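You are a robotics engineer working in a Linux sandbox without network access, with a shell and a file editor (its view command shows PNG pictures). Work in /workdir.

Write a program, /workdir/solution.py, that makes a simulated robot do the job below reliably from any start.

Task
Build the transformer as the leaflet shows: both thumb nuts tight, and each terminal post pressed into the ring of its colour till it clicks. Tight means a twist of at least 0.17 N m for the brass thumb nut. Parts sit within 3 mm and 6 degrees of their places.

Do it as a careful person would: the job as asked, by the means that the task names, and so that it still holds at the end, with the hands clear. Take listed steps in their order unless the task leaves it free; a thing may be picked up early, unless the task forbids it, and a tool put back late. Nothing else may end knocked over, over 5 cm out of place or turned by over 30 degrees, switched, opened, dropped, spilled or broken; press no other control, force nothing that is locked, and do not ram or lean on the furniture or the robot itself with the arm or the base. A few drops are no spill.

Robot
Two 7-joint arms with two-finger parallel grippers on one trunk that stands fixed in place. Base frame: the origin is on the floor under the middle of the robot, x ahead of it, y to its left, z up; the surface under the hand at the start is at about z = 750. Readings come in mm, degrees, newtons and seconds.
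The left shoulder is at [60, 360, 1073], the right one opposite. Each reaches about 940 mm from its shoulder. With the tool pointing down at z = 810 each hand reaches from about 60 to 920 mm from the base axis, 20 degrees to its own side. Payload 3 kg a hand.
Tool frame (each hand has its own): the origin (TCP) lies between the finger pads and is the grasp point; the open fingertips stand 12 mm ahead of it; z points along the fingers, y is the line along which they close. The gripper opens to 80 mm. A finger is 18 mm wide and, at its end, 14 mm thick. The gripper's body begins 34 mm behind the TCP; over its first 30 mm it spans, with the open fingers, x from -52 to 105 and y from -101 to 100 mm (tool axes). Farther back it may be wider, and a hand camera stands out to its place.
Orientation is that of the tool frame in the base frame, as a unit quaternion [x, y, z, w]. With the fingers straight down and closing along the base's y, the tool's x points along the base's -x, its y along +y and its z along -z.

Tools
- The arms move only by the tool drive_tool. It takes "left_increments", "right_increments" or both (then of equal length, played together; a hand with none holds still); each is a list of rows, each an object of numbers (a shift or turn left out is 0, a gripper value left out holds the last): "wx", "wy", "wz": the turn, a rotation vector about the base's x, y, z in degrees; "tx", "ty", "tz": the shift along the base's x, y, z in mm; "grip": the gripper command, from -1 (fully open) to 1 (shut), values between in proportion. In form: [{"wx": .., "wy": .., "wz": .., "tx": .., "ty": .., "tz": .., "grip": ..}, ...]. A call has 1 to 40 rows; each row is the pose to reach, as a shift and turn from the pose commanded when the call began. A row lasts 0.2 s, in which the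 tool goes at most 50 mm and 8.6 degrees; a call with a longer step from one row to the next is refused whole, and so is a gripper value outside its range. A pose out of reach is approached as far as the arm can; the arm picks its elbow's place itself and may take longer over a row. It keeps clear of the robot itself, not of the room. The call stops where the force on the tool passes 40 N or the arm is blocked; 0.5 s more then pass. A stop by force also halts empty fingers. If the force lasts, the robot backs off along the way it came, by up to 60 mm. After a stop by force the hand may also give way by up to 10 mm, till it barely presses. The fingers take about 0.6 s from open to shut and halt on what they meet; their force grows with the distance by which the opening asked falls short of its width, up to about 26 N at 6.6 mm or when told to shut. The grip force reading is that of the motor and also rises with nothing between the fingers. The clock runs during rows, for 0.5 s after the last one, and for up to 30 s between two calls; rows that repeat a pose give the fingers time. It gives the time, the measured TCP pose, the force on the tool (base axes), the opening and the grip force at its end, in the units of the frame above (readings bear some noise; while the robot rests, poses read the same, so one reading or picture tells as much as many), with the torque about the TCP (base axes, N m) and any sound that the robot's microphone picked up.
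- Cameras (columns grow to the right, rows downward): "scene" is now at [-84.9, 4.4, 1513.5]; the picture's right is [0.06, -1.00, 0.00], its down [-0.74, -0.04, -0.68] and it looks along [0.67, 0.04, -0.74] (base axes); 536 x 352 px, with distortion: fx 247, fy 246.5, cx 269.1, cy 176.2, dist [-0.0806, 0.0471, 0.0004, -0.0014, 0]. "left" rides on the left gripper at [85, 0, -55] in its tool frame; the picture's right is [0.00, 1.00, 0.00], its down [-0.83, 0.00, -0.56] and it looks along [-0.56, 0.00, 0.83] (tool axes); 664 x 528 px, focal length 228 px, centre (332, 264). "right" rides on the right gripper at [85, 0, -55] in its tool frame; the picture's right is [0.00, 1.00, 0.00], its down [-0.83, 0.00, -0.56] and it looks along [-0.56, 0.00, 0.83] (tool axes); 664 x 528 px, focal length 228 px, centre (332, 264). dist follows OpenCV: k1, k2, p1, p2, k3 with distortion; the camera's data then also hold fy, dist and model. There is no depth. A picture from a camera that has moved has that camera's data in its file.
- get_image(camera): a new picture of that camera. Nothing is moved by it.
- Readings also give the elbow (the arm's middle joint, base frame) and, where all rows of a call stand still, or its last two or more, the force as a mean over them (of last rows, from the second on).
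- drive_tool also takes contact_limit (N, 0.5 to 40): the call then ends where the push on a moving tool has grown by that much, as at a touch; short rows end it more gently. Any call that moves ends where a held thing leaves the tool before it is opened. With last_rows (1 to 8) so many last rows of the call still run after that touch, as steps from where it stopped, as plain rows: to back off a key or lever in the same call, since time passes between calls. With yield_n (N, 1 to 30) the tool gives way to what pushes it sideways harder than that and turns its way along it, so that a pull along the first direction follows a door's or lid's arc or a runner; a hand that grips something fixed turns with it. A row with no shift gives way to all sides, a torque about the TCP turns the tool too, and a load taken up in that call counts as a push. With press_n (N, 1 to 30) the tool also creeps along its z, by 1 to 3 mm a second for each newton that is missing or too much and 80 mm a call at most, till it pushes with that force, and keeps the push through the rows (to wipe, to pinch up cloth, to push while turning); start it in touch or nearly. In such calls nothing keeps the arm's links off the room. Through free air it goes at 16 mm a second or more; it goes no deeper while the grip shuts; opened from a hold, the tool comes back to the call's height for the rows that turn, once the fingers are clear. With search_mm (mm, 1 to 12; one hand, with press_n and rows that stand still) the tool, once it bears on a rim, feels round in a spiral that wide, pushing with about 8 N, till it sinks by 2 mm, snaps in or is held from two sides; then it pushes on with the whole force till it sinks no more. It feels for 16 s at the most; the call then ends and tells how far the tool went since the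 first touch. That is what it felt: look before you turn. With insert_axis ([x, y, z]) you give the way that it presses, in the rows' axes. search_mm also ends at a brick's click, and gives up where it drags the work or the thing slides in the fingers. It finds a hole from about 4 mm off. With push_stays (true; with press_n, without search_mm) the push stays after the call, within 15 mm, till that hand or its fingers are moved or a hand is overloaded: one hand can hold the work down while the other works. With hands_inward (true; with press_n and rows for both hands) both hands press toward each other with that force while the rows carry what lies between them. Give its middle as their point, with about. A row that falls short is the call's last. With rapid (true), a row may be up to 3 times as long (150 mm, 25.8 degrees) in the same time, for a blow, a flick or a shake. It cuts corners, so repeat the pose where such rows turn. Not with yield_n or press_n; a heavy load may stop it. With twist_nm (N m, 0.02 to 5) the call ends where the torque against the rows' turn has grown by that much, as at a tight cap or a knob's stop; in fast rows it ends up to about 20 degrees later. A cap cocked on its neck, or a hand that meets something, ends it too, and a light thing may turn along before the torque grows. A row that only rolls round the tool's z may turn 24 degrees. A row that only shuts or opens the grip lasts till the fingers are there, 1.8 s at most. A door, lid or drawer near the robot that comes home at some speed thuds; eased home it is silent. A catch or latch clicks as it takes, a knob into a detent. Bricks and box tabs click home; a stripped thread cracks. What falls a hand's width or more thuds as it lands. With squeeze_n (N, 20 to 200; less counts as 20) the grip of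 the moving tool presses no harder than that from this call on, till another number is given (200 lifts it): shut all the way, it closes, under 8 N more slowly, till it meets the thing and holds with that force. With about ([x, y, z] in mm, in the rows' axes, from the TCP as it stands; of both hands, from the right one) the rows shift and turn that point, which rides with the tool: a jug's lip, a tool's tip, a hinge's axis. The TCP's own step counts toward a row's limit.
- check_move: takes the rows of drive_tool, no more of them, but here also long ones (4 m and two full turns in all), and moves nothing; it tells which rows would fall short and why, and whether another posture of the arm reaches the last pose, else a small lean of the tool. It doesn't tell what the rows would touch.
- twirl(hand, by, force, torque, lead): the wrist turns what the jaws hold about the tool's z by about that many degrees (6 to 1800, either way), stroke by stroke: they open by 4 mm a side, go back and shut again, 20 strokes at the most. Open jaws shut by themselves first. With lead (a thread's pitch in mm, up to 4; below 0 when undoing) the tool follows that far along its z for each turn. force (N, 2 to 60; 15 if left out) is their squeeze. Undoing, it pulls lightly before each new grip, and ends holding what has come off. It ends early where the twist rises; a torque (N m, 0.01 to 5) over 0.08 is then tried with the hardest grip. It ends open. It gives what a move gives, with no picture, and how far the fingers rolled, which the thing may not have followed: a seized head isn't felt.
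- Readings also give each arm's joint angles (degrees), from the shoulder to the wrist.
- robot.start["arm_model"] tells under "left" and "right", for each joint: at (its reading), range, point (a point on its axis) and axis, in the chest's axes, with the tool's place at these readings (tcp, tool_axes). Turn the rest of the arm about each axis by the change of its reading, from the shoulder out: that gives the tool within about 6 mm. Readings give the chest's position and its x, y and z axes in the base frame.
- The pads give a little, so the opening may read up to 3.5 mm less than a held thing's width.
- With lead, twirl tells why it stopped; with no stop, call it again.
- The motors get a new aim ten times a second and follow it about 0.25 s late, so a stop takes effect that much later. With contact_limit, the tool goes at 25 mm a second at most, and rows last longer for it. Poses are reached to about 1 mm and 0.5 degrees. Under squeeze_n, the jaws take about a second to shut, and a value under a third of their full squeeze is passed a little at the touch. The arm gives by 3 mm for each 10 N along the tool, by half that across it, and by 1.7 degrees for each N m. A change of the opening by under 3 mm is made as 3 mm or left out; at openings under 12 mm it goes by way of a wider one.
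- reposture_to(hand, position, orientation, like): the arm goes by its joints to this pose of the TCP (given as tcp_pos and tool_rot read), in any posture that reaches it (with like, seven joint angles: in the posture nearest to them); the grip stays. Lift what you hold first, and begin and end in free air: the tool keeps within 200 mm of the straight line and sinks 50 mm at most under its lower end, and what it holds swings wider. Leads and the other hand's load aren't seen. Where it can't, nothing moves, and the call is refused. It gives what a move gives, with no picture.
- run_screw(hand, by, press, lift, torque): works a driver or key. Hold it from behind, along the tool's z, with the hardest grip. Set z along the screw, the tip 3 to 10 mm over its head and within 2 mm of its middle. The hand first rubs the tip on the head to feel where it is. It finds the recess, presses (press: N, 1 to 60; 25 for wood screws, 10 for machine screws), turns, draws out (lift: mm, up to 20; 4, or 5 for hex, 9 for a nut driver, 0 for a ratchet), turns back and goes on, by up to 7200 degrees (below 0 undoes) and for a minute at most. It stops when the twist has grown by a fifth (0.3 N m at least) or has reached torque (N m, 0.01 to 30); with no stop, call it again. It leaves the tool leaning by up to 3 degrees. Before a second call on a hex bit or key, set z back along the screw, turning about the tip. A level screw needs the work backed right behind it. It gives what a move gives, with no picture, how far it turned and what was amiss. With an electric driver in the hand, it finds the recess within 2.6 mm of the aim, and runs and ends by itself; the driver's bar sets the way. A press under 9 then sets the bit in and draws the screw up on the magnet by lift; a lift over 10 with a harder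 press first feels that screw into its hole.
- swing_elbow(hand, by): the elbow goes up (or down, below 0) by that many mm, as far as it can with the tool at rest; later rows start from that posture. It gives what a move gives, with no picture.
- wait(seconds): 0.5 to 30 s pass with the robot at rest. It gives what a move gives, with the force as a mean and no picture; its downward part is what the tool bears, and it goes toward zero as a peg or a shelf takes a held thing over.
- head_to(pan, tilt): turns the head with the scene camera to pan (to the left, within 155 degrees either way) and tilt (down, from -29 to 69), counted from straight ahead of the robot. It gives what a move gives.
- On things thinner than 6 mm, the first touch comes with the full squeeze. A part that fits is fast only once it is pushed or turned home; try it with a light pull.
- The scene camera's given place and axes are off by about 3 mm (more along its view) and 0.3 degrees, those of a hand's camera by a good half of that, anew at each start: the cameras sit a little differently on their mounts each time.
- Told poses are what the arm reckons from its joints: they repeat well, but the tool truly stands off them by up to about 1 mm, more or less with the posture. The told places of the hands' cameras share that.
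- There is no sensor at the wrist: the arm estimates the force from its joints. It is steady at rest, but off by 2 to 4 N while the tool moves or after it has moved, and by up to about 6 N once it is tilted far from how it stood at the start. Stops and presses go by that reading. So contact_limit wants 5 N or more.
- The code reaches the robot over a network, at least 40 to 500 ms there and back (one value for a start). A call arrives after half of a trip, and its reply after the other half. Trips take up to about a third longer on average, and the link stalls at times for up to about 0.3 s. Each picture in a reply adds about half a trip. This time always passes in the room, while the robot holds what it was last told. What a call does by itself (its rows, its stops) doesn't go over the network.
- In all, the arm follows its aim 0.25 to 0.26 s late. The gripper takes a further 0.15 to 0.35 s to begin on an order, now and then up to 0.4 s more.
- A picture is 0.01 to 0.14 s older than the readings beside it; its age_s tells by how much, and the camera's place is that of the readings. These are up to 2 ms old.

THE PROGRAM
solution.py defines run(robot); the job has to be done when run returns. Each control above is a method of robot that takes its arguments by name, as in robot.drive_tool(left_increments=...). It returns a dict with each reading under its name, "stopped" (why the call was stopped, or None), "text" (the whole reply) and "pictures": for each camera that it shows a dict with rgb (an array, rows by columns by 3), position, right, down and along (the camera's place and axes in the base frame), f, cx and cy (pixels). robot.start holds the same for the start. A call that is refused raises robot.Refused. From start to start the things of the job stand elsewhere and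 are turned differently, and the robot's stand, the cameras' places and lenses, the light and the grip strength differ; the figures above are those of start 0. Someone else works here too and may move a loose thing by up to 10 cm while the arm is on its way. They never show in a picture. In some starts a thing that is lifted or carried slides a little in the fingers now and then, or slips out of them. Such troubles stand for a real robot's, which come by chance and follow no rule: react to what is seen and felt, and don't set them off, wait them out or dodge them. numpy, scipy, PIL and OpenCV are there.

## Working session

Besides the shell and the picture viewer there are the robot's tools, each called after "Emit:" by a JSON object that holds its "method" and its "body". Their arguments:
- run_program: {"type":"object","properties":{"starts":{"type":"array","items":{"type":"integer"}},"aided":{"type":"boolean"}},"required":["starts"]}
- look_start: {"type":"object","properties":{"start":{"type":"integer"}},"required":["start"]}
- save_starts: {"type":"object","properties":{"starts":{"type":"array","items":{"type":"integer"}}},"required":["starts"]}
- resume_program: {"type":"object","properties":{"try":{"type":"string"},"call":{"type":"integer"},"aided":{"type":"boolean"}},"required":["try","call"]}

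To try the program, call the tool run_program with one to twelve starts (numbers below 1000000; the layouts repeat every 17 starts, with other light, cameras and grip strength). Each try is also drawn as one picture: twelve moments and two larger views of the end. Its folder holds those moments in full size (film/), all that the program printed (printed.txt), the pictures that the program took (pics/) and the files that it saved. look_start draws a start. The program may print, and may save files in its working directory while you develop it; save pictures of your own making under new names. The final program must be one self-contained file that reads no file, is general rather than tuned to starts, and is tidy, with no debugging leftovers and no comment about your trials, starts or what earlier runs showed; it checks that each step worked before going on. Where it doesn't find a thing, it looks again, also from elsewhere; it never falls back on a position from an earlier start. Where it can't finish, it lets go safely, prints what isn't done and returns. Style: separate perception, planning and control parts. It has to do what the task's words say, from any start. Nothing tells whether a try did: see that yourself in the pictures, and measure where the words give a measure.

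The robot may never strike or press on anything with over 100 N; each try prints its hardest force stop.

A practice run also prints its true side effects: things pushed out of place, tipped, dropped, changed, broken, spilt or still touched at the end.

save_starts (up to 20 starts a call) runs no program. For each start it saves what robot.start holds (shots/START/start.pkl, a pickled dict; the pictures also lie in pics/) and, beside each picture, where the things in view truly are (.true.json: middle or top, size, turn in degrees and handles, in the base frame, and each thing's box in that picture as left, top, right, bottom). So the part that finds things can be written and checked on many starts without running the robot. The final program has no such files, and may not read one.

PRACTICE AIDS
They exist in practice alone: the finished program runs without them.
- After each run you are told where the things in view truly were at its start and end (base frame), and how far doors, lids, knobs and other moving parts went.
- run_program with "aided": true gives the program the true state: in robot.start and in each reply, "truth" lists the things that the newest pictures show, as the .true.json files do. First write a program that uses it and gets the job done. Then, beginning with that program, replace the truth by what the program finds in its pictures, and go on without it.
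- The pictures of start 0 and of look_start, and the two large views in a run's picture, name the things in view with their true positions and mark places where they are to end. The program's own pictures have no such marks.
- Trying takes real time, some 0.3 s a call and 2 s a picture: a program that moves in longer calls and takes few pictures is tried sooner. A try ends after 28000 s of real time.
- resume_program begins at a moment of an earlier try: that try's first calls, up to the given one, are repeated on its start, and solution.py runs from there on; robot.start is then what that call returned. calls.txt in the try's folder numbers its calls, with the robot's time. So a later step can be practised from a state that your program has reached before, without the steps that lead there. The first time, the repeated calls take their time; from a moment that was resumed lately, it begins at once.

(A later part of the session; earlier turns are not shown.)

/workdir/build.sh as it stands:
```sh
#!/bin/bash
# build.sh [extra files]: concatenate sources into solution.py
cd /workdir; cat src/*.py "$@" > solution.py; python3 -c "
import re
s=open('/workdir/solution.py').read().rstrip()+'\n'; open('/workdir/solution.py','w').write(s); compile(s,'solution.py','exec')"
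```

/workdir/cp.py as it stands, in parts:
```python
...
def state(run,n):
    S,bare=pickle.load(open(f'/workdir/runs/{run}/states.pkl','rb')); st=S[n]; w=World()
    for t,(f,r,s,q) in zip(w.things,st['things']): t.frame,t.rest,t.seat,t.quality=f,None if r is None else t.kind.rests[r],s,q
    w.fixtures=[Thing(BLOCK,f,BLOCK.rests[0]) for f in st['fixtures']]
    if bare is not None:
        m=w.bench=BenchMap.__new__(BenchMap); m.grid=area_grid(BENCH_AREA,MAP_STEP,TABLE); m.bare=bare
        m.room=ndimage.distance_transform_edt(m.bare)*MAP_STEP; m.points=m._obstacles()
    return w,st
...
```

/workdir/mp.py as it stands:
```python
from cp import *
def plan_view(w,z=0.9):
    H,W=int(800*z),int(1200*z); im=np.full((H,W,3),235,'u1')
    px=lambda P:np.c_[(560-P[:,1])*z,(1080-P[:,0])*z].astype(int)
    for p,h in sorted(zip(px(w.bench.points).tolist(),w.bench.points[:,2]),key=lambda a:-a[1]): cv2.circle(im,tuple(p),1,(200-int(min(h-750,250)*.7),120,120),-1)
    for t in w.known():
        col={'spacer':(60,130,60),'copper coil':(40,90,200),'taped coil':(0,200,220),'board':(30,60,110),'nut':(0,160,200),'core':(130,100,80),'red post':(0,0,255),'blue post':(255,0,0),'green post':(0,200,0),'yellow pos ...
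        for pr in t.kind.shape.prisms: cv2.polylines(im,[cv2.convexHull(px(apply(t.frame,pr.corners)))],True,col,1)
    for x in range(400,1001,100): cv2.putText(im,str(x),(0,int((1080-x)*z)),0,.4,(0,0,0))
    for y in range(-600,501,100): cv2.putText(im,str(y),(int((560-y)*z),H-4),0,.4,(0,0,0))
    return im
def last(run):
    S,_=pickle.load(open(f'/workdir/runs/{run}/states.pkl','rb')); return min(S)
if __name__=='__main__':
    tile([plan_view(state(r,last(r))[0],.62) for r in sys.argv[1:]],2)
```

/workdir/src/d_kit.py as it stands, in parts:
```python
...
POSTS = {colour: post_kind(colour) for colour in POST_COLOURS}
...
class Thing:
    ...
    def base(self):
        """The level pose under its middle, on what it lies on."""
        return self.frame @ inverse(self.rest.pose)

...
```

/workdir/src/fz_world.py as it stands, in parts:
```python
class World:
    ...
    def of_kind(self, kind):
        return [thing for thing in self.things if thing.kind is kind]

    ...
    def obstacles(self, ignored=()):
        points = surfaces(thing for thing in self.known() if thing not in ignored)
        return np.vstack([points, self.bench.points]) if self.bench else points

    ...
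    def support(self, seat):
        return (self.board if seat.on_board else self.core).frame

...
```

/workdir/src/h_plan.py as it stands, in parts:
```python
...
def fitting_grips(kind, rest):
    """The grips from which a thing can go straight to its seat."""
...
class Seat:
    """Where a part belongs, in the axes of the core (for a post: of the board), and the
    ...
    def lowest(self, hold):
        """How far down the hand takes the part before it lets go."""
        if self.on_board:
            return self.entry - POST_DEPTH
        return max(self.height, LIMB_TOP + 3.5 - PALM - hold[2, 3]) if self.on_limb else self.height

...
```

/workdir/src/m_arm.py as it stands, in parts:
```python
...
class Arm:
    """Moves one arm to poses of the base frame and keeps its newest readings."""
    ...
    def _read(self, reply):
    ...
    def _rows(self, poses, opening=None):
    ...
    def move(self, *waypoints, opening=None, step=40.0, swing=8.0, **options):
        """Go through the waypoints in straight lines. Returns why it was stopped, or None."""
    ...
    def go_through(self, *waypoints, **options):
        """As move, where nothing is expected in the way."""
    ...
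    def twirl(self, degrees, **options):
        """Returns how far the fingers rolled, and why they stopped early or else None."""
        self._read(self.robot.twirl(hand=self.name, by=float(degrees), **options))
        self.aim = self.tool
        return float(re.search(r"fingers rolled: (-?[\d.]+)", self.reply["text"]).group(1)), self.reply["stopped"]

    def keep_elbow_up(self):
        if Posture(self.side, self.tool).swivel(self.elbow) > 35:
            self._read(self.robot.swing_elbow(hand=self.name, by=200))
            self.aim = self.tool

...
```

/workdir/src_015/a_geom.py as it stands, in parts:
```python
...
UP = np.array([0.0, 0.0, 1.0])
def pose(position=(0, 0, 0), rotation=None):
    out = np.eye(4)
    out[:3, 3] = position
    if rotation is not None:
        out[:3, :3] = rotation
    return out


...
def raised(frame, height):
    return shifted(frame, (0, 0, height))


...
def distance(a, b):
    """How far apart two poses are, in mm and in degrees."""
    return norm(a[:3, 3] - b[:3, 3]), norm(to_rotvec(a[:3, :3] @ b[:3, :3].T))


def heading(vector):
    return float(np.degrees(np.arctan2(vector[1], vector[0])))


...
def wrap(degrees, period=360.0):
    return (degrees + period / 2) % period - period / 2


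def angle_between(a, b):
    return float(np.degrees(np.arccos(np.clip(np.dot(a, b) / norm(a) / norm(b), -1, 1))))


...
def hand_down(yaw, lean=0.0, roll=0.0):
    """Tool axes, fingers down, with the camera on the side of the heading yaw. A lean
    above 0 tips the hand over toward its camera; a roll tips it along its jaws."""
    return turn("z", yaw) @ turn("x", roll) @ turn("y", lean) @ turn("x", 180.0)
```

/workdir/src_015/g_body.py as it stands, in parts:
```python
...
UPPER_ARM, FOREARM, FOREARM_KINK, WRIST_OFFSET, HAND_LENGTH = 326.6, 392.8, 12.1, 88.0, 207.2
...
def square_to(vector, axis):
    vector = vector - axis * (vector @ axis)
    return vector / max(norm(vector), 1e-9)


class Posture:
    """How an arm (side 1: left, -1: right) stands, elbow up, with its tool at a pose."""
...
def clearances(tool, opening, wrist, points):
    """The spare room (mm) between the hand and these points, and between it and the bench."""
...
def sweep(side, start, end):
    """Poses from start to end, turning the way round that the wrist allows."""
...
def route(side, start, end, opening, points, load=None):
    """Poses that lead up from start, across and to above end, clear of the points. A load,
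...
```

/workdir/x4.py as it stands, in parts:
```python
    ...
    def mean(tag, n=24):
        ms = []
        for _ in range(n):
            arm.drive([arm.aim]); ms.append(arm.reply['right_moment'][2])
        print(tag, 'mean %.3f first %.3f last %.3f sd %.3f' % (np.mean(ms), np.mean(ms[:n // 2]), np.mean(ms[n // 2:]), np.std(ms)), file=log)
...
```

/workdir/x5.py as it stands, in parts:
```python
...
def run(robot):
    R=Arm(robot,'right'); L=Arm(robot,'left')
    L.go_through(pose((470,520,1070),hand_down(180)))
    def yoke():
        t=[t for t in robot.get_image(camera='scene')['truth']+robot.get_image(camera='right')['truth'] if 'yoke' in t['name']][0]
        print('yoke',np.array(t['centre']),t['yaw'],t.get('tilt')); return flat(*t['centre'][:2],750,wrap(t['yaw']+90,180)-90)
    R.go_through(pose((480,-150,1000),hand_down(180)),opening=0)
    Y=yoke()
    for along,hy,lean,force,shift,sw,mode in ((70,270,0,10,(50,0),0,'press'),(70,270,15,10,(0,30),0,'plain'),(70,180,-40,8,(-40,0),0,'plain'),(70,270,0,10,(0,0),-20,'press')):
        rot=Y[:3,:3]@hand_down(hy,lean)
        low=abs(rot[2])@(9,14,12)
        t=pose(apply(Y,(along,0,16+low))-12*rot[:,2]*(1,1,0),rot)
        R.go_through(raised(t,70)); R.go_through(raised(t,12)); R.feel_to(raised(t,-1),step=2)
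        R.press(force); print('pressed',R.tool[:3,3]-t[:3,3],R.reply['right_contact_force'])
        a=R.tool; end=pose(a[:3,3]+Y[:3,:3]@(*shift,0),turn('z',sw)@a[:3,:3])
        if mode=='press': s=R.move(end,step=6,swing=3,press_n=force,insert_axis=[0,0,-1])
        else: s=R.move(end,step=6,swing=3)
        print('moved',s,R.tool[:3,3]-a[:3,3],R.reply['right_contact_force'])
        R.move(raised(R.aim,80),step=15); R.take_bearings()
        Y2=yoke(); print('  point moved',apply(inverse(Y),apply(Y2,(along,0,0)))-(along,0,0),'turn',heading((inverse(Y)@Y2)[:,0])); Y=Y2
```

Emit:
{"method": "run_program", "body": {"starts": [5], "aided": true}}

```text
start 5: the program ran to its end; ended at 46 s after 36 calls; force stops 2, the hardest at 40 N; side effects: none; picture: runs/020_start5/film.png
truly, at the start (base frame, mm): transformer core middle [693.0, -35.0, 820.0], turned 95.0 degrees; green spacer middle [569.0, 68.0, 755.0], turned 23.0 degrees; green spacer middle [606.0, 299.0, 755.0], turned -148.0 degrees; bare copper coil middle [716.0, 115.0, 762.0], turned -95.0 degrees; bare copper coil middle [684.0, 282.0, 762.0], turned -92.0 degrees; green spacer middle [639.0, 202.0, 755.0], turned 39.0 degrees; green spacer middle [780.0, 250.0, 755.0], turned 50.0 degrees; taped coil middle [800.0, 353.0, 760.0], turned -51.0 degrees; taped coil middle [793.0, -3.0, 760.0], turned 91.0 degrees; core yoke middle [485.0, -16.0, 758.0], turned 90.0 degrees; porcelain sleeve middle [630.0, -271.0, 757.0], turned 133.0 degrees; porcelain sleeve middle [806.0, -137.0, 757.0], turned -60.0 degrees; terminal board middle [789.0, -261.0, 766.0], turned -93.0 degrees; brass thumb nut middle [753.0, -430.0, 757.0], turned -77.0 degrees; brass thumb nut middle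 [544.0, -295.0, 757.0], turned -115.0 degrees; green terminal post middle [607.0, -359.0, 757.0], turned 82.0 degrees
truly, at the end (base frame, mm): transformer core middle [693.0, -35.0, 820.0], turned 95.0 degrees; green spacer middle [569.0, 68.0, 755.0], turned 23.0 degrees; green spacer middle [606.0, 299.0, 755.0], turned -148.0 degrees; bare copper coil middle [716.0, 115.0, 762.0], turned -95.0 degrees; bare copper coil middle [684.0, 282.0, 762.0], turned -92.0 degrees; green spacer middle [639.0, 202.0, 755.0], turned 39.0 degrees; green spacer middle [780.0, 250.0, 755.0], turned 50.0 degrees; taped coil middle [800.0, 353.0, 760.0], turned -51.0 degrees; taped coil middle [793.0, -3.0, 760.0], turned 91.0 degrees; core yoke middle [489.0, -62.0, 758.0], turned 92.0 degrees; porcelain sleeve middle [630.0, -271.0, 757.0], turned 133.0 degrees; porcelain sleeve middle [806.0, -137.0, 757.0], turned -60.0 degrees; terminal board middle [789.0, -261.0, 766.0], turned -93.0 degrees; brass thumb nut middle [753.0, -430.0, 757.0], turned -77.0 degrees; brass thumb nut middle [544.0, -295.0, 757.0], turned -115.0 degrees; green terminal post middle [607.0, -359.0, 757.0], turned 82.0 degrees
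yoke [485. -16. 758.] 90.0 0
pressed [ 0.3 -0.6  0.2] [-2.7, -1.9, 11.1]
moved None [  0.6 -47.6   0. ] [0.7, 3.2, 7.4]
yoke [485. -64. 758.] 90.0 0
  point moved [48. -0.  0.] turn 0.0
pressed [0.4 0.2 0.4] [-0.1, -0.2, 9.8]
moved stopped in row 3 (right hand): the force on the tool passed its limit at 40 N (the readings are from after the stop); the commanded pose is now the measured one [ 8.5  0.5 -0.1] [1.6, 0.2, 0.6]
yoke [489. -63. 758.] 92.0 0
  point moved [-1.   6.4  0. ] turn 1.999999999999994
pressed [-0.3 -0.6  0.2] [-0.4, -0.7, 11.7]
moved stopped in row 3 (right hand): the force on the tool passed its limit at 40 N (the readings are from after the stop); the commanded pose is now the measured one [-0.8  4.5  0.1] [0.6, 0.3, 2.7]
yoke [489. -62. 758.] 92.0 0
  point moved [-1.  0.  0.] turn 1.2781957410211615e-16
pressed [ 0.7 -0.5  0.2] [-2.3, -0.6, 9.8]
moved None [ 1.  -0.6 -0.1] [1.1, -1.1, 11.7]
yoke [489. -62. 758.] 92.0 0
  point moved [0. 0. 0.] turn 1.2781957410211615e-16
```

```bash
cd /workdir && python3 - <<'EOF'
s=open('x5.py').read()
a=s.index('((70,270,0,10'); b=s.index(':\n',a)
s=s[:a]+"((70,270,15,10,(0,30),0,'press'),(70,180,-45,10,(40,-40),0,'press'),(70,200,-30,10,(-60,0),0,'press'),(40,240,-15,10,(20,40),0,'press'))"+s[b:]
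open('x5.py','w').write(s)
EOF
./build.sh x5.py
```

```text
(no output)
```

Emit:
{"method": "run_program", "body": {"starts": [16], "aided": true}}

```text
start 16: the program crashed; ended at 9 s after 6 calls; force stops 1, the hardest at 40 N; side effects: none; picture: runs/021_start16/film.png
truly, at the start (base frame, mm): transformer core middle [698.0, -30.0, 820.0], turned -90.0 degrees; green spacer middle [546.0, -155.0, 755.0], turned 61.0 degrees; green spacer middle [744.0, 232.0, 755.0], turned -39.0 degrees; bare copper coil middle [650.0, 377.0, 762.0], turned 67.0 degrees; bare copper coil middle [811.0, 313.0, 762.0], turned 107.0 degrees; green spacer middle [487.0, 345.0, 755.0], turned -17.0 degrees; green spacer middle [784.0, 115.0, 755.0], turned -36.0 degrees; taped coil middle [505.0, 157.0, 760.0], turned -65.0 degrees; taped coil middle [628.0, 177.0, 760.0], turned 148.0 degrees; core yoke middle [537.0, 16.0, 758.0], turned 153.0 degrees; porcelain sleeve middle [542.0, -446.0, 757.0], turned 2.0 degrees; porcelain sleeve middle [638.0, -319.0, 757.0], turned 78.0 degrees; terminal board middle [768.0, -277.0, 766.0], turned -88.0 degrees; brass thumb nut middle [621.0, -253.0, 757.0], turned 135.0 degrees; brass thumb nut middle [636.0, -188.0, 757.0], turned 155.0 degrees; green terminal post middle [597.0, -73.0, 757.0], turned -102.0 degrees
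truly, at the end (base frame, mm): transformer core middle [698.0, -30.0, 820.0], turned -90.0 degrees; green spacer middle [546.0, -155.0, 755.0], turned 61.0 degrees; green spacer middle [744.0, 232.0, 755.0], turned -39.0 degrees; bare copper coil middle [650.0, 377.0, 762.0], turned 67.0 degrees; bare copper coil middle [811.0, 313.0, 762.0], turned 107.0 degrees; green spacer middle [487.0, 345.0, 755.0], turned -17.0 degrees; green spacer middle [784.0, 115.0, 755.0], turned -36.0 degrees; taped coil middle [505.0, 157.0, 760.0], turned -65.0 degrees; taped coil middle [628.0, 177.0, 760.0], turned 148.0 degrees; core yoke middle [537.0, 16.0, 758.0], turned 153.0 degrees; porcelain sleeve middle [542.0, -446.0, 757.0], turned 2.0 degrees; porcelain sleeve middle [638.0, -319.0, 757.0], turned 78.0 degrees; terminal board middle [768.0, -277.0, 766.0], turned -88.0 degrees; brass thumb nut middle [621.0, -253.0, 757.0], turned 135.0 degrees; brass thumb nut middle [636.0, -188.0, 757.0], turned 155.0 degrees; green terminal post middle [597.0, -73.0, 757.0], turned -102.0 degrees
yoke [537.  16. 758.] 153.0 0
Traceback (most recent call last):
  File "solution.py", line 2017, in run
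    R.go_through(raised(t,70)); R.go_through(raised(t,12)); R.feel_to(raised(t,-1),step=2)
                                ~~~~~~~~~~~~^^^^^^^^^^^^^^
  File "solution.py", line 1499, in go_through
    raise Trouble(f"the {self.name} arm was stopped: {stopped}")
<run_path>.Trouble: the right arm was stopped: stopped in row 2 (right hand): the force on the tool passed its limit at 40 N (the readings are from after the stop); the commanded pose is now the measured one
```

Emit:
{"method": "run_program", "body": {"starts": [5], "aided": true}}

```text
start 5: the program ran to its end; ended at 45 s after 36 calls; force stops 2, the hardest at 40 N; side effects: none; picture: runs/022_start5/film.png
truly, at the start (base frame, mm): transformer core middle [693.0, -35.0, 820.0], turned 95.0 degrees; green spacer middle [569.0, 68.0, 755.0], turned 23.0 degrees; green spacer middle [606.0, 299.0, 755.0], turned -148.0 degrees; bare copper coil middle [716.0, 115.0, 762.0], turned -95.0 degrees; bare copper coil middle [684.0, 282.0, 762.0], turned -92.0 degrees; green spacer middle [639.0, 202.0, 755.0], turned 39.0 degrees; green spacer middle [780.0, 250.0, 755.0], turned 50.0 degrees; taped coil middle [800.0, 353.0, 760.0], turned -51.0 degrees; taped coil middle [793.0, -3.0, 760.0], turned 91.0 degrees; core yoke middle [485.0, -16.0, 758.0], turned 90.0 degrees; porcelain sleeve middle [630.0, -271.0, 757.0], turned 133.0 degrees; porcelain sleeve middle [806.0, -137.0, 757.0], turned -60.0 degrees; terminal board middle [789.0, -261.0, 766.0], turned -93.0 degrees; brass thumb nut middle [753.0, -430.0, 757.0], turned -77.0 degrees; brass thumb nut middle [544.0, -295.0, 757.0], turned -115.0 degrees; green terminal post middle [607.0, -359.0, 757.0], turned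 82.0 degrees
truly, at the end (base frame, mm): transformer core middle [693.0, -35.0, 820.0], turned 95.0 degrees; green spacer middle [569.0, 68.0, 755.0], turned 23.0 degrees; green spacer middle [606.0, 299.0, 755.0], turned -148.0 degrees; bare copper coil middle [716.0, 115.0, 762.0], turned -95.0 degrees; bare copper coil middle [684.0, 282.0, 762.0], turned -92.0 degrees; green spacer middle [639.0, 202.0, 755.0], turned 39.0 degrees; green spacer middle [780.0, 250.0, 755.0], turned 50.0 degrees; taped coil middle [800.0, 353.0, 760.0], turned -51.0 degrees; taped coil middle [793.0, -3.0, 760.0], turned 91.0 degrees; core yoke middle [499.0, -66.0, 758.0], turned 92.0 degrees; porcelain sleeve middle [630.0, -271.0, 757.0], turned 133.0 degrees; porcelain sleeve middle [806.0, -137.0, 757.0], turned -60.0 degrees; terminal board middle [789.0, -261.0, 766.0], turned -93.0 degrees; brass thumb nut middle [544.0, -295.0, 757.0], turned -115.0 degrees; black terminal post middle [852.0, -309.0, 757.0], turned 157.0 degrees; red terminal post middle [518.0, -175.0, 757.0], turned -128.0 degrees
yoke [485. -16. 758.] 90.0 0
pressed [0.  0.  0.4] [-1.0, -1.8, 12.3]
moved stopped in row 4 (right hand): the force on the tool passed its limit at 40 N (the readings are from after the stop); the commanded pose is now the measured one [12.4  0.3 -0.3] [0.2, 0.8, 0.8]
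yoke [492. -15. 758.] 92.0 0
  point moved [-1.   9.4  0. ] turn 1.999999999999994
pressed [0.7 0.6 0.1] [-0.2, 1.2, 13.0]
moved None [-38.9 -40.2   0.3] [1.1, 4.1, 8.8]
yoke [475. -48. 758.] 83.0 0
  point moved [ 31.5 -29.1   0. ] turn -9.0
pressed [0.6 0.3 0.4] [-0.9, -0.1, 9.2]
moved stopped in row 2 (right hand): the force on the tool passed its limit at 40 N (the readings are from after the stop); the commanded pose is now the measured one [ 0.7  1.2 -0.1] [0.0, 0.1, 0.5]
yoke [475. -48. 758.] 83.0 0
  point moved [0. 0. 0.] turn -1.2845368233009986e-18
pressed [ 0.3 -0.7  0.3] [-1.5, -0.7, 12.3]
moved None [ 37.6 -23.7   0. ] [-0.7, 1.8, 9.1]
yoke [499. -66. 758.] 92.0 0
  point moved [14.4 32.3  0. ] turn 8.999999999999998
```

```bash
cd /workdir && cat > t28.py <<'EOF'
from mp import *
w,st=state('018_start6',467)
t=w.of_kind(POSTS['red'])[0]; g=fitting_grips(t.kind,t.rest)[0]
seat=Seat(t.kind,-22,8,18)
start=t.base@g.tool; end=seat.tool(w.support(seat),g.hold,225,18+65)
def show(tool,side):
    p=Posture(side,tool); return f'{tool[:3,3]} str{p.stretch:.0f} bend{p.bend:.0f} roll{p.roll:.0f} cross{p.crossing:.0f} strain{p.strain:.0f}'
for x in [start]+sweep(-1,start,end)[::3]+[end]: print(show(x,-1))
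print(route(-1,start,end,14,w.obstacles([t]),(t.kind.shape,g.hold)) is None)
r='018_start14'; w,st=state(r,last(r))
t=w.of_kind(POSTS['blue'])[0]; seat=Seat(t.kind,44,8,18); pts=w.obstacles([t])
for side in (1,-1):
  for yaw in range(0,360,15):
    tool=seat.tool(w.support(seat),g.hold,yaw,seat.lowest(g.hold)); p=Posture(side,tool)
    c=clearances(tool,g.width+7,p.wrist,pts)
    if c[0]>-1.15: print(side,yaw,show(tool,side),np.array(c))
EOF
OMP_NUM_THREADS=1 python3 t28.py
```

```text
[ 543.99 -304.56  766.11] str400 bend37 roll-4 cross-297 strain0
[ 548.8  -297.43  774.29] str413 bend30 roll-7 cross-286 strain2
[ 563.22 -276.06  798.84] str450 bend13 roll-32 cross-257 strain23
[ 577.65 -254.69  823.39] str430 bend8 roll-75 cross-233 straininf
[ 592.07 -233.31  847.94] str427 bend16 roll-123 cross-217 strain17
[ 606.5  -211.94  872.49] str470 bend32 roll-137 cross-207 strain1
[ 620.92 -190.56  897.03] str519 bend49 roll-140 cross-204 strain0
[ 635.35 -169.19  921.58] str567 bend64 roll-139 cross-206 strain0
[ 649.77 -147.82  946.13] str608 bend77 roll-137 cross-212 strain0
[ 664.19 -126.44  970.68] str640 bend87 roll-133 cross-220 strain0
[ 664.19 -126.44  970.68] str640 bend87 roll-133 cross-220 strain0
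False
1 165 [492.08  21.15 900.68] str448 bend42 roll125 cross38 straininf [  0.27 123.99]
1 180 [493.38  19.23 900.68] str475 bend52 roll129 cross69 straininf [  1.65 123.99]
1 195 [495.13  17.71 900.68] str507 bend62 roll134 cross93 straininf [  0.14 123.99]
-1 165 [492.08  21.15 900.68] str494 bend8 roll89 cross-38 straininf [  0.27 123.99]
-1 180 [493.38  19.23 900.68] str512 bend3 roll-5 cross-69 straininf [  1.65 123.99]
-1 195 [495.13  17.71 900.68] str490 bend8 roll-93 cross-93 straininf [  0.14 123.99]
```

```bash
cd /workdir && python3 -c "
import pickle,numpy as np
np.set_printoptions(precision=2,suppress=True)
s=pickle.load(open('shots/0/start.pkl','rb')); m=s['arm_model']['right']
print(m.keys() if isinstance(m,dict) else type(m))
for k,v in m.items():
    if isinstance(v,list) and isinstance(v[0],dict): print(*v,sep='\n')
    else: print(k,v)
print([j['range'] for j in s['arm_model']['left']['joints']])
"; ls *.py; head -40 x1.py
```

```text
dict_keys(['at', 'range', 'point', 'axis', 'slides', 'tcp', 'tool_axes'])
at [14.4, 14.67, 4.11, 96.59, -1.08, 68.78, 18.75]
range [[-164.0, 164.0], [-99.0, 99.0], [-164.0, 164.0], [6.0, 174.0], [-164.0, 164.0], [-33.0, 179.0], [-209.0, 119.0]]
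point [[60.0, -360.0, 0.0], [60.0, -360.0, 0.0], [137.5, -340.1, 305.7], [213.1, -314.6, 284.9], [580.8, -191.2, 222.8], [580.8, -191.2, 222.8], [664.1, -162.8, 115.8]]
axis [[0.0, 0.0, 1.0], [-0.2487, 0.9686, 0.0], [0.2452, 0.063, 0.9674], [-0.3152, 0.9488, 0.0181], [0.8826, 0.3002, -0.3618], [-0.3218, 0.9468, 0.0005], [0.0, 0.0006, -1.0]]
slides [False, False, False, False, False, False, False]
tcp [664.1, -162.8, 15.8]
tool_axes [[-1.0, -0.0004, 0.0], [-0.0004, 1.0, 0.0006], [0.0, 0.0006, -1.0]]
common.py
cp.py
dev.py
devlib.py
ed.py
lint.py
load.py
mp.py
solution.py
t1.py
t10.py
t11.py
t12.py
t13.py
t2.py
t20.py
t21.py
t22.py
t23.py
t24.py
t25.py
t26.py
t27.py
t28.py
t3.py
t4.py
t5.py
t6.py
t7.py
t8.py
t9.py
tab.py
x1.py
x2.py
x3.py
x4.py
x5.py
xcommon.py
xs.py
def run(robot):
    A=setup(robot); a=A['left']; C=flat(648,70,750,-90)
    H=pick(a,'spacer',519,54,163,73,764,66)
    a.move(pose((648,105,940),hand_down(90)))
    C,s=refine(CORE,C,[a.look()],(2,2,1,.1,.1,1),others=[(SHAPES['spacer'],a.tool@H)]); print(s,C[:3,3],heading(C[:,0]))
    Hc=H.copy(); 
    def goal(z,dx=0,dy=0,dyaw=0):
        best=min((C@flat(-LIMB_X+dx,dy,z,90*k+dyaw)@inverse(H) for k in range(4)),key=lambda g:distance(g,a.aim)[1]); return best
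    for dx,dy,dw in((0,0,0),(.7,0,0),(1.5,0,0),(-1.5,0,0),(0,1.5,0),(0,-1.5,0),(2.5,0,0),(0,0,2.5),(0,0,5),(1.5,1.5,0)):
        a.move(goal(96,dx,dy,dw),step=15); st(a,f'hover {dx,dy,dw}',goal(92))
        a.move(goal(84,dx,dy,dw),step=2,contact_limit=8); st(a,'   down',goal(92))
        a.move(goal(100,dx,dy,dw),step=8)
    a.move(goal(96,2.5,2,0),step=15)
    a.drive([a.aim]*2,press_n=8,search_mm=4); st(a,'search',goal(92))
    a.move(goal(70),step=3,contact_limit=8); st(a,'   down',goal(92))
    a.move(goal(52),step=3,contact_limit=8); st(a,'   down',goal(92))
    a.move(goal(28),step=1,contact_limit=6); st(a,'   down',goal(92))
    a.set_opening(62); st(a,'open')
    a.move(raised(a.aim,140),step=20); a.look()Traceback (most recent call last):
  File "<string>", line 9, in <module>
    print([j['range'] for j in s['arm_model']['left']['joints']])
                               ~~~~~~~~~~~~~~~~~~~~~~^^^^^^^^^^
KeyError: 'joints'
```

```bash
cd /workdir && grep -l check_move *.py; cat > x6.py <<'EOF'

import pickle
class Posture(Posture):
    def __init__(self, side, tool):
        self.shoulder = shoulder = np.array([60.0, side * 360.0, 1073.0])
        axis = tool[:3, 2]
        self.wrist = flange = tool[:3, 3] - HAND_LENGTH * axis
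        for _ in range(4):
            self.stretch = norm(self.wrist - shoulder)
            along = (self.wrist - shoulder) / self.stretch
            cosine = (self.stretch ** 2 + FOREARM ** 2 - UPPER_ARM ** 2) / (2 * self.stretch * FOREARM)
            rise = np.arccos(min(cosine, 1.0)) + np.radians(FOREARM_KINK)
            back = square_to(UP, along) * np.sin(rise) - along * np.cos(rise)
            offset = square_to(back - 0.5 * UP, axis)
            self.wrist = flange + WRIST_OFFSET * offset
        self.bend = angle_between(back, -axis) * np.sign(back @ offset)
        self.crossing = -side * flange[1]
        self.roll = wrap(side * heading(offset @ tool[:3, :3]) + 45) - 45
        self.yaw = 180 + heading(flange - shoulder) + side * self.roll
def run(robot):
    R=Arm(robot,'right'); L=Arm(robot,'left'); rng=np.random.default_rng(1); out=[]
    L.go_through(pose((470,520,1070),hand_down(180)))
    R.go_through(pose((470,-520,1070),hand_down(180)))
    while len(out)<500:
        p=np.array([rng.uniform(410,800),rng.uniform(-500,150),rng.choice([766,900])]); lean=rng.choice([-50,-42,28,15,-30] if p[2]<800 else [40,40,-62,52])
        t=pose(p,hand_down(rng.uniform(0,360),lean)); po=Posture(-1,t)
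        if po.bend>45 or po.stretch>700: continue
        way=sweep(-1,R.aim,raised(t,60)); way=way[:-1][::max(1,int(np.ceil(len(way)/18)))]+way[-1:]+[t]
        rows=R._rows(way)['right_increments']; prev=np.zeros(3)
        for r in rows:
            v=np.array([r['wx'],r['wy'],r['wz']]); a=norm(v)
            if a>1 and norm(v*(a-360)/a-prev)<norm(v-prev): v=v*(a-360)/a
            r['wx'],r['wy'],r['wz']=map(float,v); prev=v
        try: txt=robot.check_move(right_increments=rows)['text']
        except robot.Refused as e: txt='REFUSED '+str(e)
        out.append((t,len(rows),txt))
    pickle.dump(out,open('cm.pkl','wb'))
EOF
./build.sh x6.py
```

```text
(no output)
```

Emit:
{"method": "run_program", "body": {"starts": [5]}}

```text
start 5: the program ran to its end; ended at 66 s after 502 calls; force stops 0; side effects: none; picture: runs/023_start5/film.png
truly, at the start (base frame, mm): transformer core middle [693.0, -35.0, 820.0], turned 95.0 degrees; green spacer middle [569.0, 68.0, 755.0], turned 23.0 degrees; green spacer middle [606.0, 299.0, 755.0], turned -148.0 degrees; bare copper coil middle [716.0, 115.0, 762.0], turned -95.0 degrees; bare copper coil middle [684.0, 282.0, 762.0], turned -92.0 degrees; green spacer middle [639.0, 202.0, 755.0], turned 39.0 degrees; green spacer middle [780.0, 250.0, 755.0], turned 50.0 degrees; taped coil middle [800.0, 353.0, 760.0], turned -51.0 degrees; taped coil middle [793.0, -3.0, 760.0], turned 91.0 degrees; core yoke middle [485.0, -16.0, 758.0], turned 90.0 degrees; porcelain sleeve middle [630.0, -271.0, 757.0], turned 133.0 degrees; porcelain sleeve middle [806.0, -137.0, 757.0], turned -60.0 degrees; terminal board middle [789.0, -261.0, 766.0], turned -93.0 degrees; brass thumb nut middle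 [753.0, -430.0, 757.0], turned -77.0 degrees; brass thumb nut middle [544.0, -295.0, 757.0], turned -115.0 degrees; green terminal post middle [607.0, -359.0, 757.0], turned 82.0 degrees
truly, at the end (base frame, mm): transformer core middle [693.0, -35.0, 820.0], turned 95.0 degrees; green spacer middle [569.0, 68.0, 755.0], turned 23.0 degrees; green spacer middle [606.0, 299.0, 755.0], turned -148.0 degrees; bare copper coil middle [716.0, 115.0, 762.0], turned -95.0 degrees; bare copper coil middle [684.0, 282.0, 762.0], turned -92.0 degrees; green spacer middle [639.0, 202.0, 755.0], turned 39.0 degrees; green spacer middle [780.0, 250.0, 755.0], turned 50.0 degrees; taped coil middle [800.0, 353.0, 760.0], turned -51.0 degrees; taped coil middle [793.0, -3.0, 760.0], turned 91.0 degrees; core yoke middle [485.0, -16.0, 758.0], turned 90.0 degrees; porcelain sleeve middle [630.0, -271.0, 757.0], turned 133.0 degrees; porcelain sleeve middle [806.0, -137.0, 757.0], turned -60.0 degrees; terminal board middle [789.0, -261.0, 766.0], turned -93.0 degrees; brass thumb nut middle [753.0, -430.0, 757.0], turned -77.0 degrees; brass thumb nut middle [544.0, -295.0, 757.0], turned -115.0 degrees; green terminal post middle [607.0, -359.0, 757.0], turned 82.0 degrees
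```

```bash
cd /workdir && cat > t29.py <<'EOF'
from load import *
Old=Posture
src=open('x6.py').read(); exec(src[:src.index('def run')])
D=pickle.load(open('runs/023_start5/cm.pkl','rb'))
print(*collections.Counter(re.sub(r'-?[\d.]+','#',d[2])[:260] for d in D).most_common(8),sep='\n')
ok=np.array(['short' not in d[2] or 'none' in d[2][:40] for d in D]); print(ok.mean())
N=np.array([[p.bend,p.roll,p.stretch,p.crossing] for p in (Posture(-1,d[0]) for d in D)])
old=np.array([Old(-1,d[0]).strain<np.inf for d in D]); print('old says ok',old.sum(),'true',ok[old].mean(),'old says no',ok[~old].mean())
for b in range(-40,45,8):
    m=(N[:,0]>=b)&(N[:,0]<b+8)
    print(b,' '.join(f'{ok[k].sum():2d}/{k.sum():2d}' for r in range(-225,135,30) for k in [m&(N[:,1]>=r)&(N[:,1]<r+30)]))
EOF
python3 t29.py
```

```text
('every row is in reach', 494)
('right hand would fall short: row #, #, #, #, #, # (row #: joint # at its end (# is at the shoulder); short by # mm and # degrees; another posture of the arm reaches the last pose)', 3)
('right hand would fall short: row # (row #: joint # at its end (# is at the shoulder); short by # mm and # degrees; no clear posture reaches the last pose from here; it does with the tool turned by [#, #, #] degrees about the base axes)', 2)
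('right hand would fall short: row #, #, #, #, #, #, # (row #: joint # at its end (# is at the shoulder); short by # mm and # degrees; another posture of the arm reaches the last pose)', 1)
0.988
old says ok 346 true 0.9913294797687862 old says no 0.9805194805194806
-40  0/ 0  0/ 0  0/ 0  0/ 0  0/ 0  0/ 0  0/ 0  0/ 0  0/ 0  0/ 0  0/ 0  0/ 0
-32  0/ 0  0/ 0  0/ 0  0/ 0  0/ 0  0/ 0  0/ 0  0/ 0  0/ 0  0/ 0  0/ 0  0/ 0
-24  0/ 0  1/ 1  1/ 1  0/ 0  0/ 0  2/ 2  2/ 3  0/ 0  0/ 1  2/ 2  0/ 0  0/ 0
-16  2/ 2  2/ 2  4/ 4  1/ 1  0/ 0  2/ 2  5/ 5  4/ 4  3/ 4  2/ 2  0/ 0  0/ 0
-8  1/ 1  3/ 3  0/ 0  0/ 0  0/ 0  0/ 0  1/ 1  2/ 3  1/ 1  0/ 0  0/ 0  0/ 0
0  1/ 1  0/ 0  0/ 0  0/ 0  0/ 0  0/ 0  2/ 2  4/ 4  0/ 0  1/ 1  0/ 0  0/ 0
8  1/ 1  5/ 5  1/ 1  3/ 3  0/ 0  6/ 6  2/ 2  0/ 0  2/ 2  5/ 5  1/ 1  4/ 4
16  3/ 3  5/ 5  2/ 2  8/ 8 15/15 13/13  4/ 4  2/ 2  4/ 4 12/12 15/15  9/ 9
24 12/12  6/ 6  4/ 4  8/ 8 31/31 18/18  3/ 3  5/ 5  7/ 7 13/13 24/24  2/ 2
32  5/ 5  2/ 2  4/ 4 14/14 16/16 13/13  5/ 5  1/ 2 10/10 15/15 16/16 10/10
40  4/ 4  0/ 0  5/ 5 12/12  4/ 4  8/ 8  3/ 3  1/ 2  9/ 9 14/14 11/11  8/ 8
```

```bash
cd /workdir && python3 - <<'EOF'
s=open('x6.py').read()
s=s[:s.index('def run')]+'''def run(robot):
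    R=Arm(robot,'right'); L=Arm(robot,'left'); rng=np.random.default_rng(2); out=[]
    L.go_through(pose((470,520,1070),hand_down(180)))
    home=pose((470,-520,1070),hand_down(180)); R.go_through(home)
    while len(out)<70:
        p=np.array([rng.uniform(410,620),rng.uniform(-400,150),rng.choice([860,900])]); lean=rng.choice([-50,-42,40,-62])
        t=pose(p,hand_down(rng.uniform(0,360),lean)); po=Posture(-1,t)
        if po.bend>(15 if len(out)%3 else 45) or po.stretch>700 or p[0]>540 and p[1]>-200: continue
        way=sweep(-1,R.aim,raised(t,60))[::-2][::-1]+[t]
        s=R.move(*way,step=45); j=R.reply['right_joint angles']; e=distance(R.tool,t)
        s2=R.move(raised(R.aim,60),*sweep(-1,raised(R.aim,60),home)[::-2][::-1],step=45); R.keep_elbow_up()
        out.append((t,s,j,e,s2,distance(R.tool,home),R.reply['right_joint angles']))
        if distance(R.tool,home)[0]>5 or abs(R.reply['right_joint angles'][4])>60:
            R._read(robot.reposture_to(hand='right',position=list(home[:3,3]),orientation=list(Rotation.from_matrix(home[:3,:3]).as_quat()),like=[-20,-20,0,135,0,65,-20])); R.aim=R.tool
    pickle.dump(out,open('cm.pkl','wb'))
'''
open('x6.py','w').write(s)
EOF
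./build.sh x6.py
```

```text
(no output)
```

Emit:
{"method": "run_program", "body": {"starts": [0], "aided": true}}

```text
start 0: the program ran to its end; ended at 897 s after 231 calls; force stops 0; side effects: none; picture: runs/024_start0/film.png
truly, at the start (base frame, mm): transformer core middle [648.0, 70.0, 820.0], turned -90.0 degrees; green spacer middle [519.0, 54.0, 755.0], turned 163.0 degrees; green spacer middle [604.0, 451.0, 755.0], turned 80.0 degrees; bare copper coil middle [440.0, 293.0, 762.0], turned -12.0 degrees; bare copper coil middle [561.0, 286.0, 762.0], turned -32.0 degrees; green spacer middle [703.0, 446.0, 755.0], turned 32.0 degrees; green spacer middle [552.0, 155.0, 755.0], turned 72.0 degrees; taped coil middle [468.0, 374.0, 760.0], turned -138.0 degrees; taped coil middle [465.0, 172.0, 760.0], turned -140.0 degrees; core yoke middle [765.0, 194.0, 758.0], turned 93.0 degrees; porcelain sleeve middle [585.0, -148.0, 757.0], turned 4.0 degrees; porcelain sleeve middle [531.0, -223.0, 757.0], turned -112.0 degrees; terminal board middle [708.0, -162.0, 766.0], turned -91.0 degrees; brass thumb nut middle [425.0, -211.0, 757.0], turned -24.0 degrees; brass thumb nut middle [782.0, -71.0, 757.0], turned -67.0 degrees; green terminal post middle [737.0, 36.0, 757.0], turned -92.0 degrees
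truly, at the end (base frame, mm): transformer core middle [648.0, 70.0, 820.0], turned -90.0 degrees; green spacer middle [519.0, 54.0, 755.0], turned 163.0 degrees; green spacer middle [604.0, 451.0, 755.0], turned 80.0 degrees; bare copper coil middle [440.0, 293.0, 762.0], turned -12.0 degrees; bare copper coil middle [561.0, 286.0, 762.0], turned -32.0 degrees; green spacer middle [703.0, 446.0, 755.0], turned 32.0 degrees; green spacer middle [552.0, 155.0, 755.0], turned 72.0 degrees; taped coil middle [468.0, 374.0, 760.0], turned -138.0 degrees; taped coil middle [465.0, 172.0, 760.0], turned -140.0 degrees; core yoke middle [765.0, 194.0, 758.0], turned 93.0 degrees; porcelain sleeve middle [585.0, -148.0, 757.0], turned 4.0 degrees; porcelain sleeve middle [531.0, -223.0, 757.0], turned -112.0 degrees; terminal board middle [708.0, -162.0, 766.0], turned -91.0 degrees; brass thumb nut middle [425.0, -211.0, 757.0], turned -24.0 degrees; brass thumb nut middle [782.0, -71.0, 757.0], turned -67.0 degrees; green terminal post middle [737.0, 36.0, 757.0], turned -92.0 degrees
```

```bash
cd /workdir && cat > t29.py <<'EOF'
from load import *
Old=Posture
src=open('x6.py').read(); exec(src[:src.index('def run')])
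D=pickle.load(open('runs/024_start0/cm.pkl','rb'))
for t,s,j,e,s2,e2,j2 in sorted(D,key=lambda d:Posture(-1,d[0]).bend):
    p,o=Posture(-1,t),Old(-1,t)
    print(f'b{p.bend:4.0f} r{p.roll:5.0f} | old b{o.bend:3.0f} r{o.roll:5.0f} st{o.stretch:4.0f}| J5 {j[4]:5.0f} J6 {j[5]:4.0f} J7 {j[6]:5.0f} e{e[0]:.0f},{e[1]:.0f}',(s or '')[:60],f'back {e2[0]:.0f}' if e2[0]>3 or s2 else '', f'J5 {j2[4]:.0f}' if abs(j2[4])>40 else '')
EOF
python3 t29.py
```

```text
b -25 r  108 | old b 25 r   11 st 548| J5  -164 J6   26 J7   -80 e1,0   
b -21 r -158 | old b 21 r   -2 st 311| J5    36 J6  -32 J7  -190 e71,14  back 71 
b -20 r -116 | old b 20 r  -13 st 355| J5  -161 J6   20 J7   -13 e0,0   
b -20 r -115 | old b 19 r  -28 st 487| J5  -140 J6   20 J7   -28 e1,0   
b -19 r  126 | old b 19 r   12 st 374| J5  -145 J6   34 J7  -100 e1,0   
b -19 r  108 | old b 19 r   10 st 309| J5  -164 J6   19 J7   -54 e1,1   
b -18 r  130 | old b 18 r   14 st 394| J5   162 J6   18 J7     8 e1,0   
b -18 r -147 | old b 18 r   -7 st 380| J5   146 J6   34 J7    87 e0,1   
b -18 r  129 | old b 17 r   30 st 453| J5   151 J6   11 J7    10 e1,0   
b -18 r  119 | old b 18 r    9 st 323| J5  -164 J6   18 J7   -49 e1,0   
b -18 r -138 | old b 18 r  -12 st 468| J5   160 J6   19 J7    56 e2,0   
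b -18 r  134 | old b 18 r   15 st 473| J5   143 J6   46 J7    77 e0,0   
b -17 r -117 | old b 16 r  -41 st 361| J5  -127 J6   16 J7   -38 e1,0   
b -17 r  120 | old b 17 r   17 st 358| J5   161 J6   15 J7     6 e1,0   
b -17 r -147 | old b 17 r  -10 st 406| J5  -164 J6   18 J7   -16 e1,1   
b -17 r  -63 | old b 16 r -162 st 326| J5   141 J6   27 J7  -136 e1,0   
b -17 r -134 | old b 17 r  -25 st 446| J5  -136 J6   33 J7   -56 e1,0   
b -16 r   61 | old b 15 r -224 st 338| J5    15 J6  -25 J7    29 e2,1   
b -16 r -140 | old b 16 r  -17 st 430| J5  -156 J6   17 J7   -22 e1,0   
b -16 r -142 | old b 16 r  -16 st 493| J5  -147 J6   25 J7   -45 e0,1   
b -16 r -125 | old b 16 r  -29 st 407| J5  -137 J6   18 J7   -33 e1,0   
b -16 r  -45 | old b  8 r   -3 st 561| J5   113 J6   12 J7   -91 e0,0   
b -15 r -223 | old b 15 r   12 st 370| J5   140 J6   37 J7    69 e1,0   
b -15 r  132 | old b 15 r   18 st 386| J5   144 J6   22 J7    40 e1,0   
b -15 r   51 | old b 15 r -196 st 343| J5   -88 J6  122 J7  -209 e124,88  back 123 
b -15 r  -53 | old b 15 r -156 st 370| J5   144 J6   17 J7  -152 e2,0   
b -15 r   48 | old b 15 r -195 st 347| J5   -88 J6  121 J7  -209 e126,88  back 125 
b -15 r -224 | old b 15 r   16 st 388| J5   158 J6   14 J7    15 e0,0   
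b -14 r  133 | old b 14 r   39 st 367| J5    36 J6  -33 J7   107 e1,0   
b -14 r  -51 | old b 14 r -138 st 328| J5  -123 J6   22 J7    52 e2,0   
b -14 r  -29 | old b 14 r -173 st 339| J5   142 J6   30 J7  -115 e1,0   
b -14 r -216 | old b 14 r   12 st 388| J5   163 J6   15 J7    10 e1,1   
b -14 r   50 | old b 14 r -209 st 392| J5   -88 J6  116 J7  -208 e133,84  back 93 
b -14 r -133 | old b 13 r  -30 st 328| J5  -144 J6   13 J7   -27 e1,1   
b -14 r -146 | old b 14 r  -26 st 477| J5  -140 J6   23 J7   -46 e1,0   
b -14 r -151 | old b 14 r  -10 st 393| J5  -152 J6   19 J7   -37 e1,0   
b -13 r -137 | old b 13 r  -30 st 341| J5  -146 J6   13 J7   -24 e1,0   
b -13 r -173 | old b 13 r   -4 st 515| J5  -155 J6   19 J7   -43 e1,1   
b -13 r -218 | old b 12 r   25 st 332| J5   133 J6   29 J7    61 e1,0   
b -12 r   32 | old b 12 r -194 st 381| J5   -88 J6  118 J7  -209 e109,90  back 44 
b -12 r -204 | old b 12 r   21 st 483| J5   156 J6   13 J7    19 e1,1   
b -12 r   40 | old b 11 r -211 st 301| J5   134 J6   21 J7   -74 e1,0   
b -12 r   -7 | old b 12 r -177 st 381| J5  -137 J6   43 J7    81 e1,1   
b -11 r  -17 | old b  6 r -195 st 459| J5   -88 J6  117 J7  -209 e124,99  back 53 
b -11 r   35 | old b 10 r -215 st 346| J5   136 J6   15 J7   -86 e1,0   
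b -11 r -152 | old b 10 r  -23 st 355| J5  -133 J6   28 J7   -65 e1,0   
b -10 r   33 | old b 10 r -217 st 358| J5   130 J6   21 J7   -75 e1,0   
b -10 r -184 | old b 10 r    3 st 444| J5   161 J6   11 J7    27 e1,0   
b  -8 r   -3 | old b  8 r -176 st 441| J5   157 J6   10 J7  -146 e0,0   
b  -7 r    3 | old b  7 r -184 st 445| J5   -88 J6  118 J7  -209 e159,103  back 83 
b  -6 r    1 | old b  6 r -179 st 460| J5  -130 J6   38 J7    83 e1,0   
b  17 r   66 | old b 17 r -208 st 351| J5   132 J6   24 J7   -60 e1,0   
b  23 r   85 | old b 21 r   36 st 393| J5   123 J6   19 J7    31 e1,0   
b  24 r   96 | old b 24 r   22 st 325| J5  -152 J6   18 J7   -93 e1,0   
b  24 r  -78 | old b 18 r  -52 st 482| J5  -111 J6   23 J7   -52 e1,0   
b  25 r   90 | old b 23 r  121 st 426| J5    18 J6   -5 J7    41 e0,0   
b  25 r  -68 | old b 17 r  -36 st 479| J5  -132 J6   20 J7   -39 e1,0   
b  27 r  -77 | old b 23 r  -38 st 441| J5  -123 J6   33 J7   -46 e1,1   
b  28 r   82 | old b 26 r   52 st 398| J5    94 J6   25 J7    51 e1,0   
b  30 r  -75 | old b 26 r  -42 st 445| J5   -23 J6  -21 J7  -100 e1,0   
b  30 r   14 | old b  7 r   45 st 502| J5   150 J6    6 J7    21 e2,0   
b  32 r  -74 | old b 31 r  -48 st 349| J5   -81 J6   13 J7   -48 e1,1   
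b  33 r  -69 | old b 32 r  -31 st 285| J5  -119 J6   30 J7   -29 e1,0   
b  33 r  -91 | old b 33 r -117 st 529| J5   -20 J6   13 J7   -56 e0,0   
b  34 r   62 | old b 32 r   33 st 422| J5   118 J6   24 J7    26 e1,0   
b  37 r   46 | old b 35 r   17 st 471| J5   152 J6   26 J7    -4 e1,0   
b  37 r   68 | old b 33 r   36 st 531| J5   121 J6   18 J7    23 e1,0   
b  38 r  -54 | old b 36 r  -24 st 435| J5  -137 J6   35 J7   -22 e1,0   
b  44 r  -73 | old b 45 r  -52 st 506| J5   -77 J6   55 J7   -48 e1,1   
b  45 r  -50 | old b 44 r  -31 st 356| J5   -19 J6   -0 J7   -75 e0,0   
```

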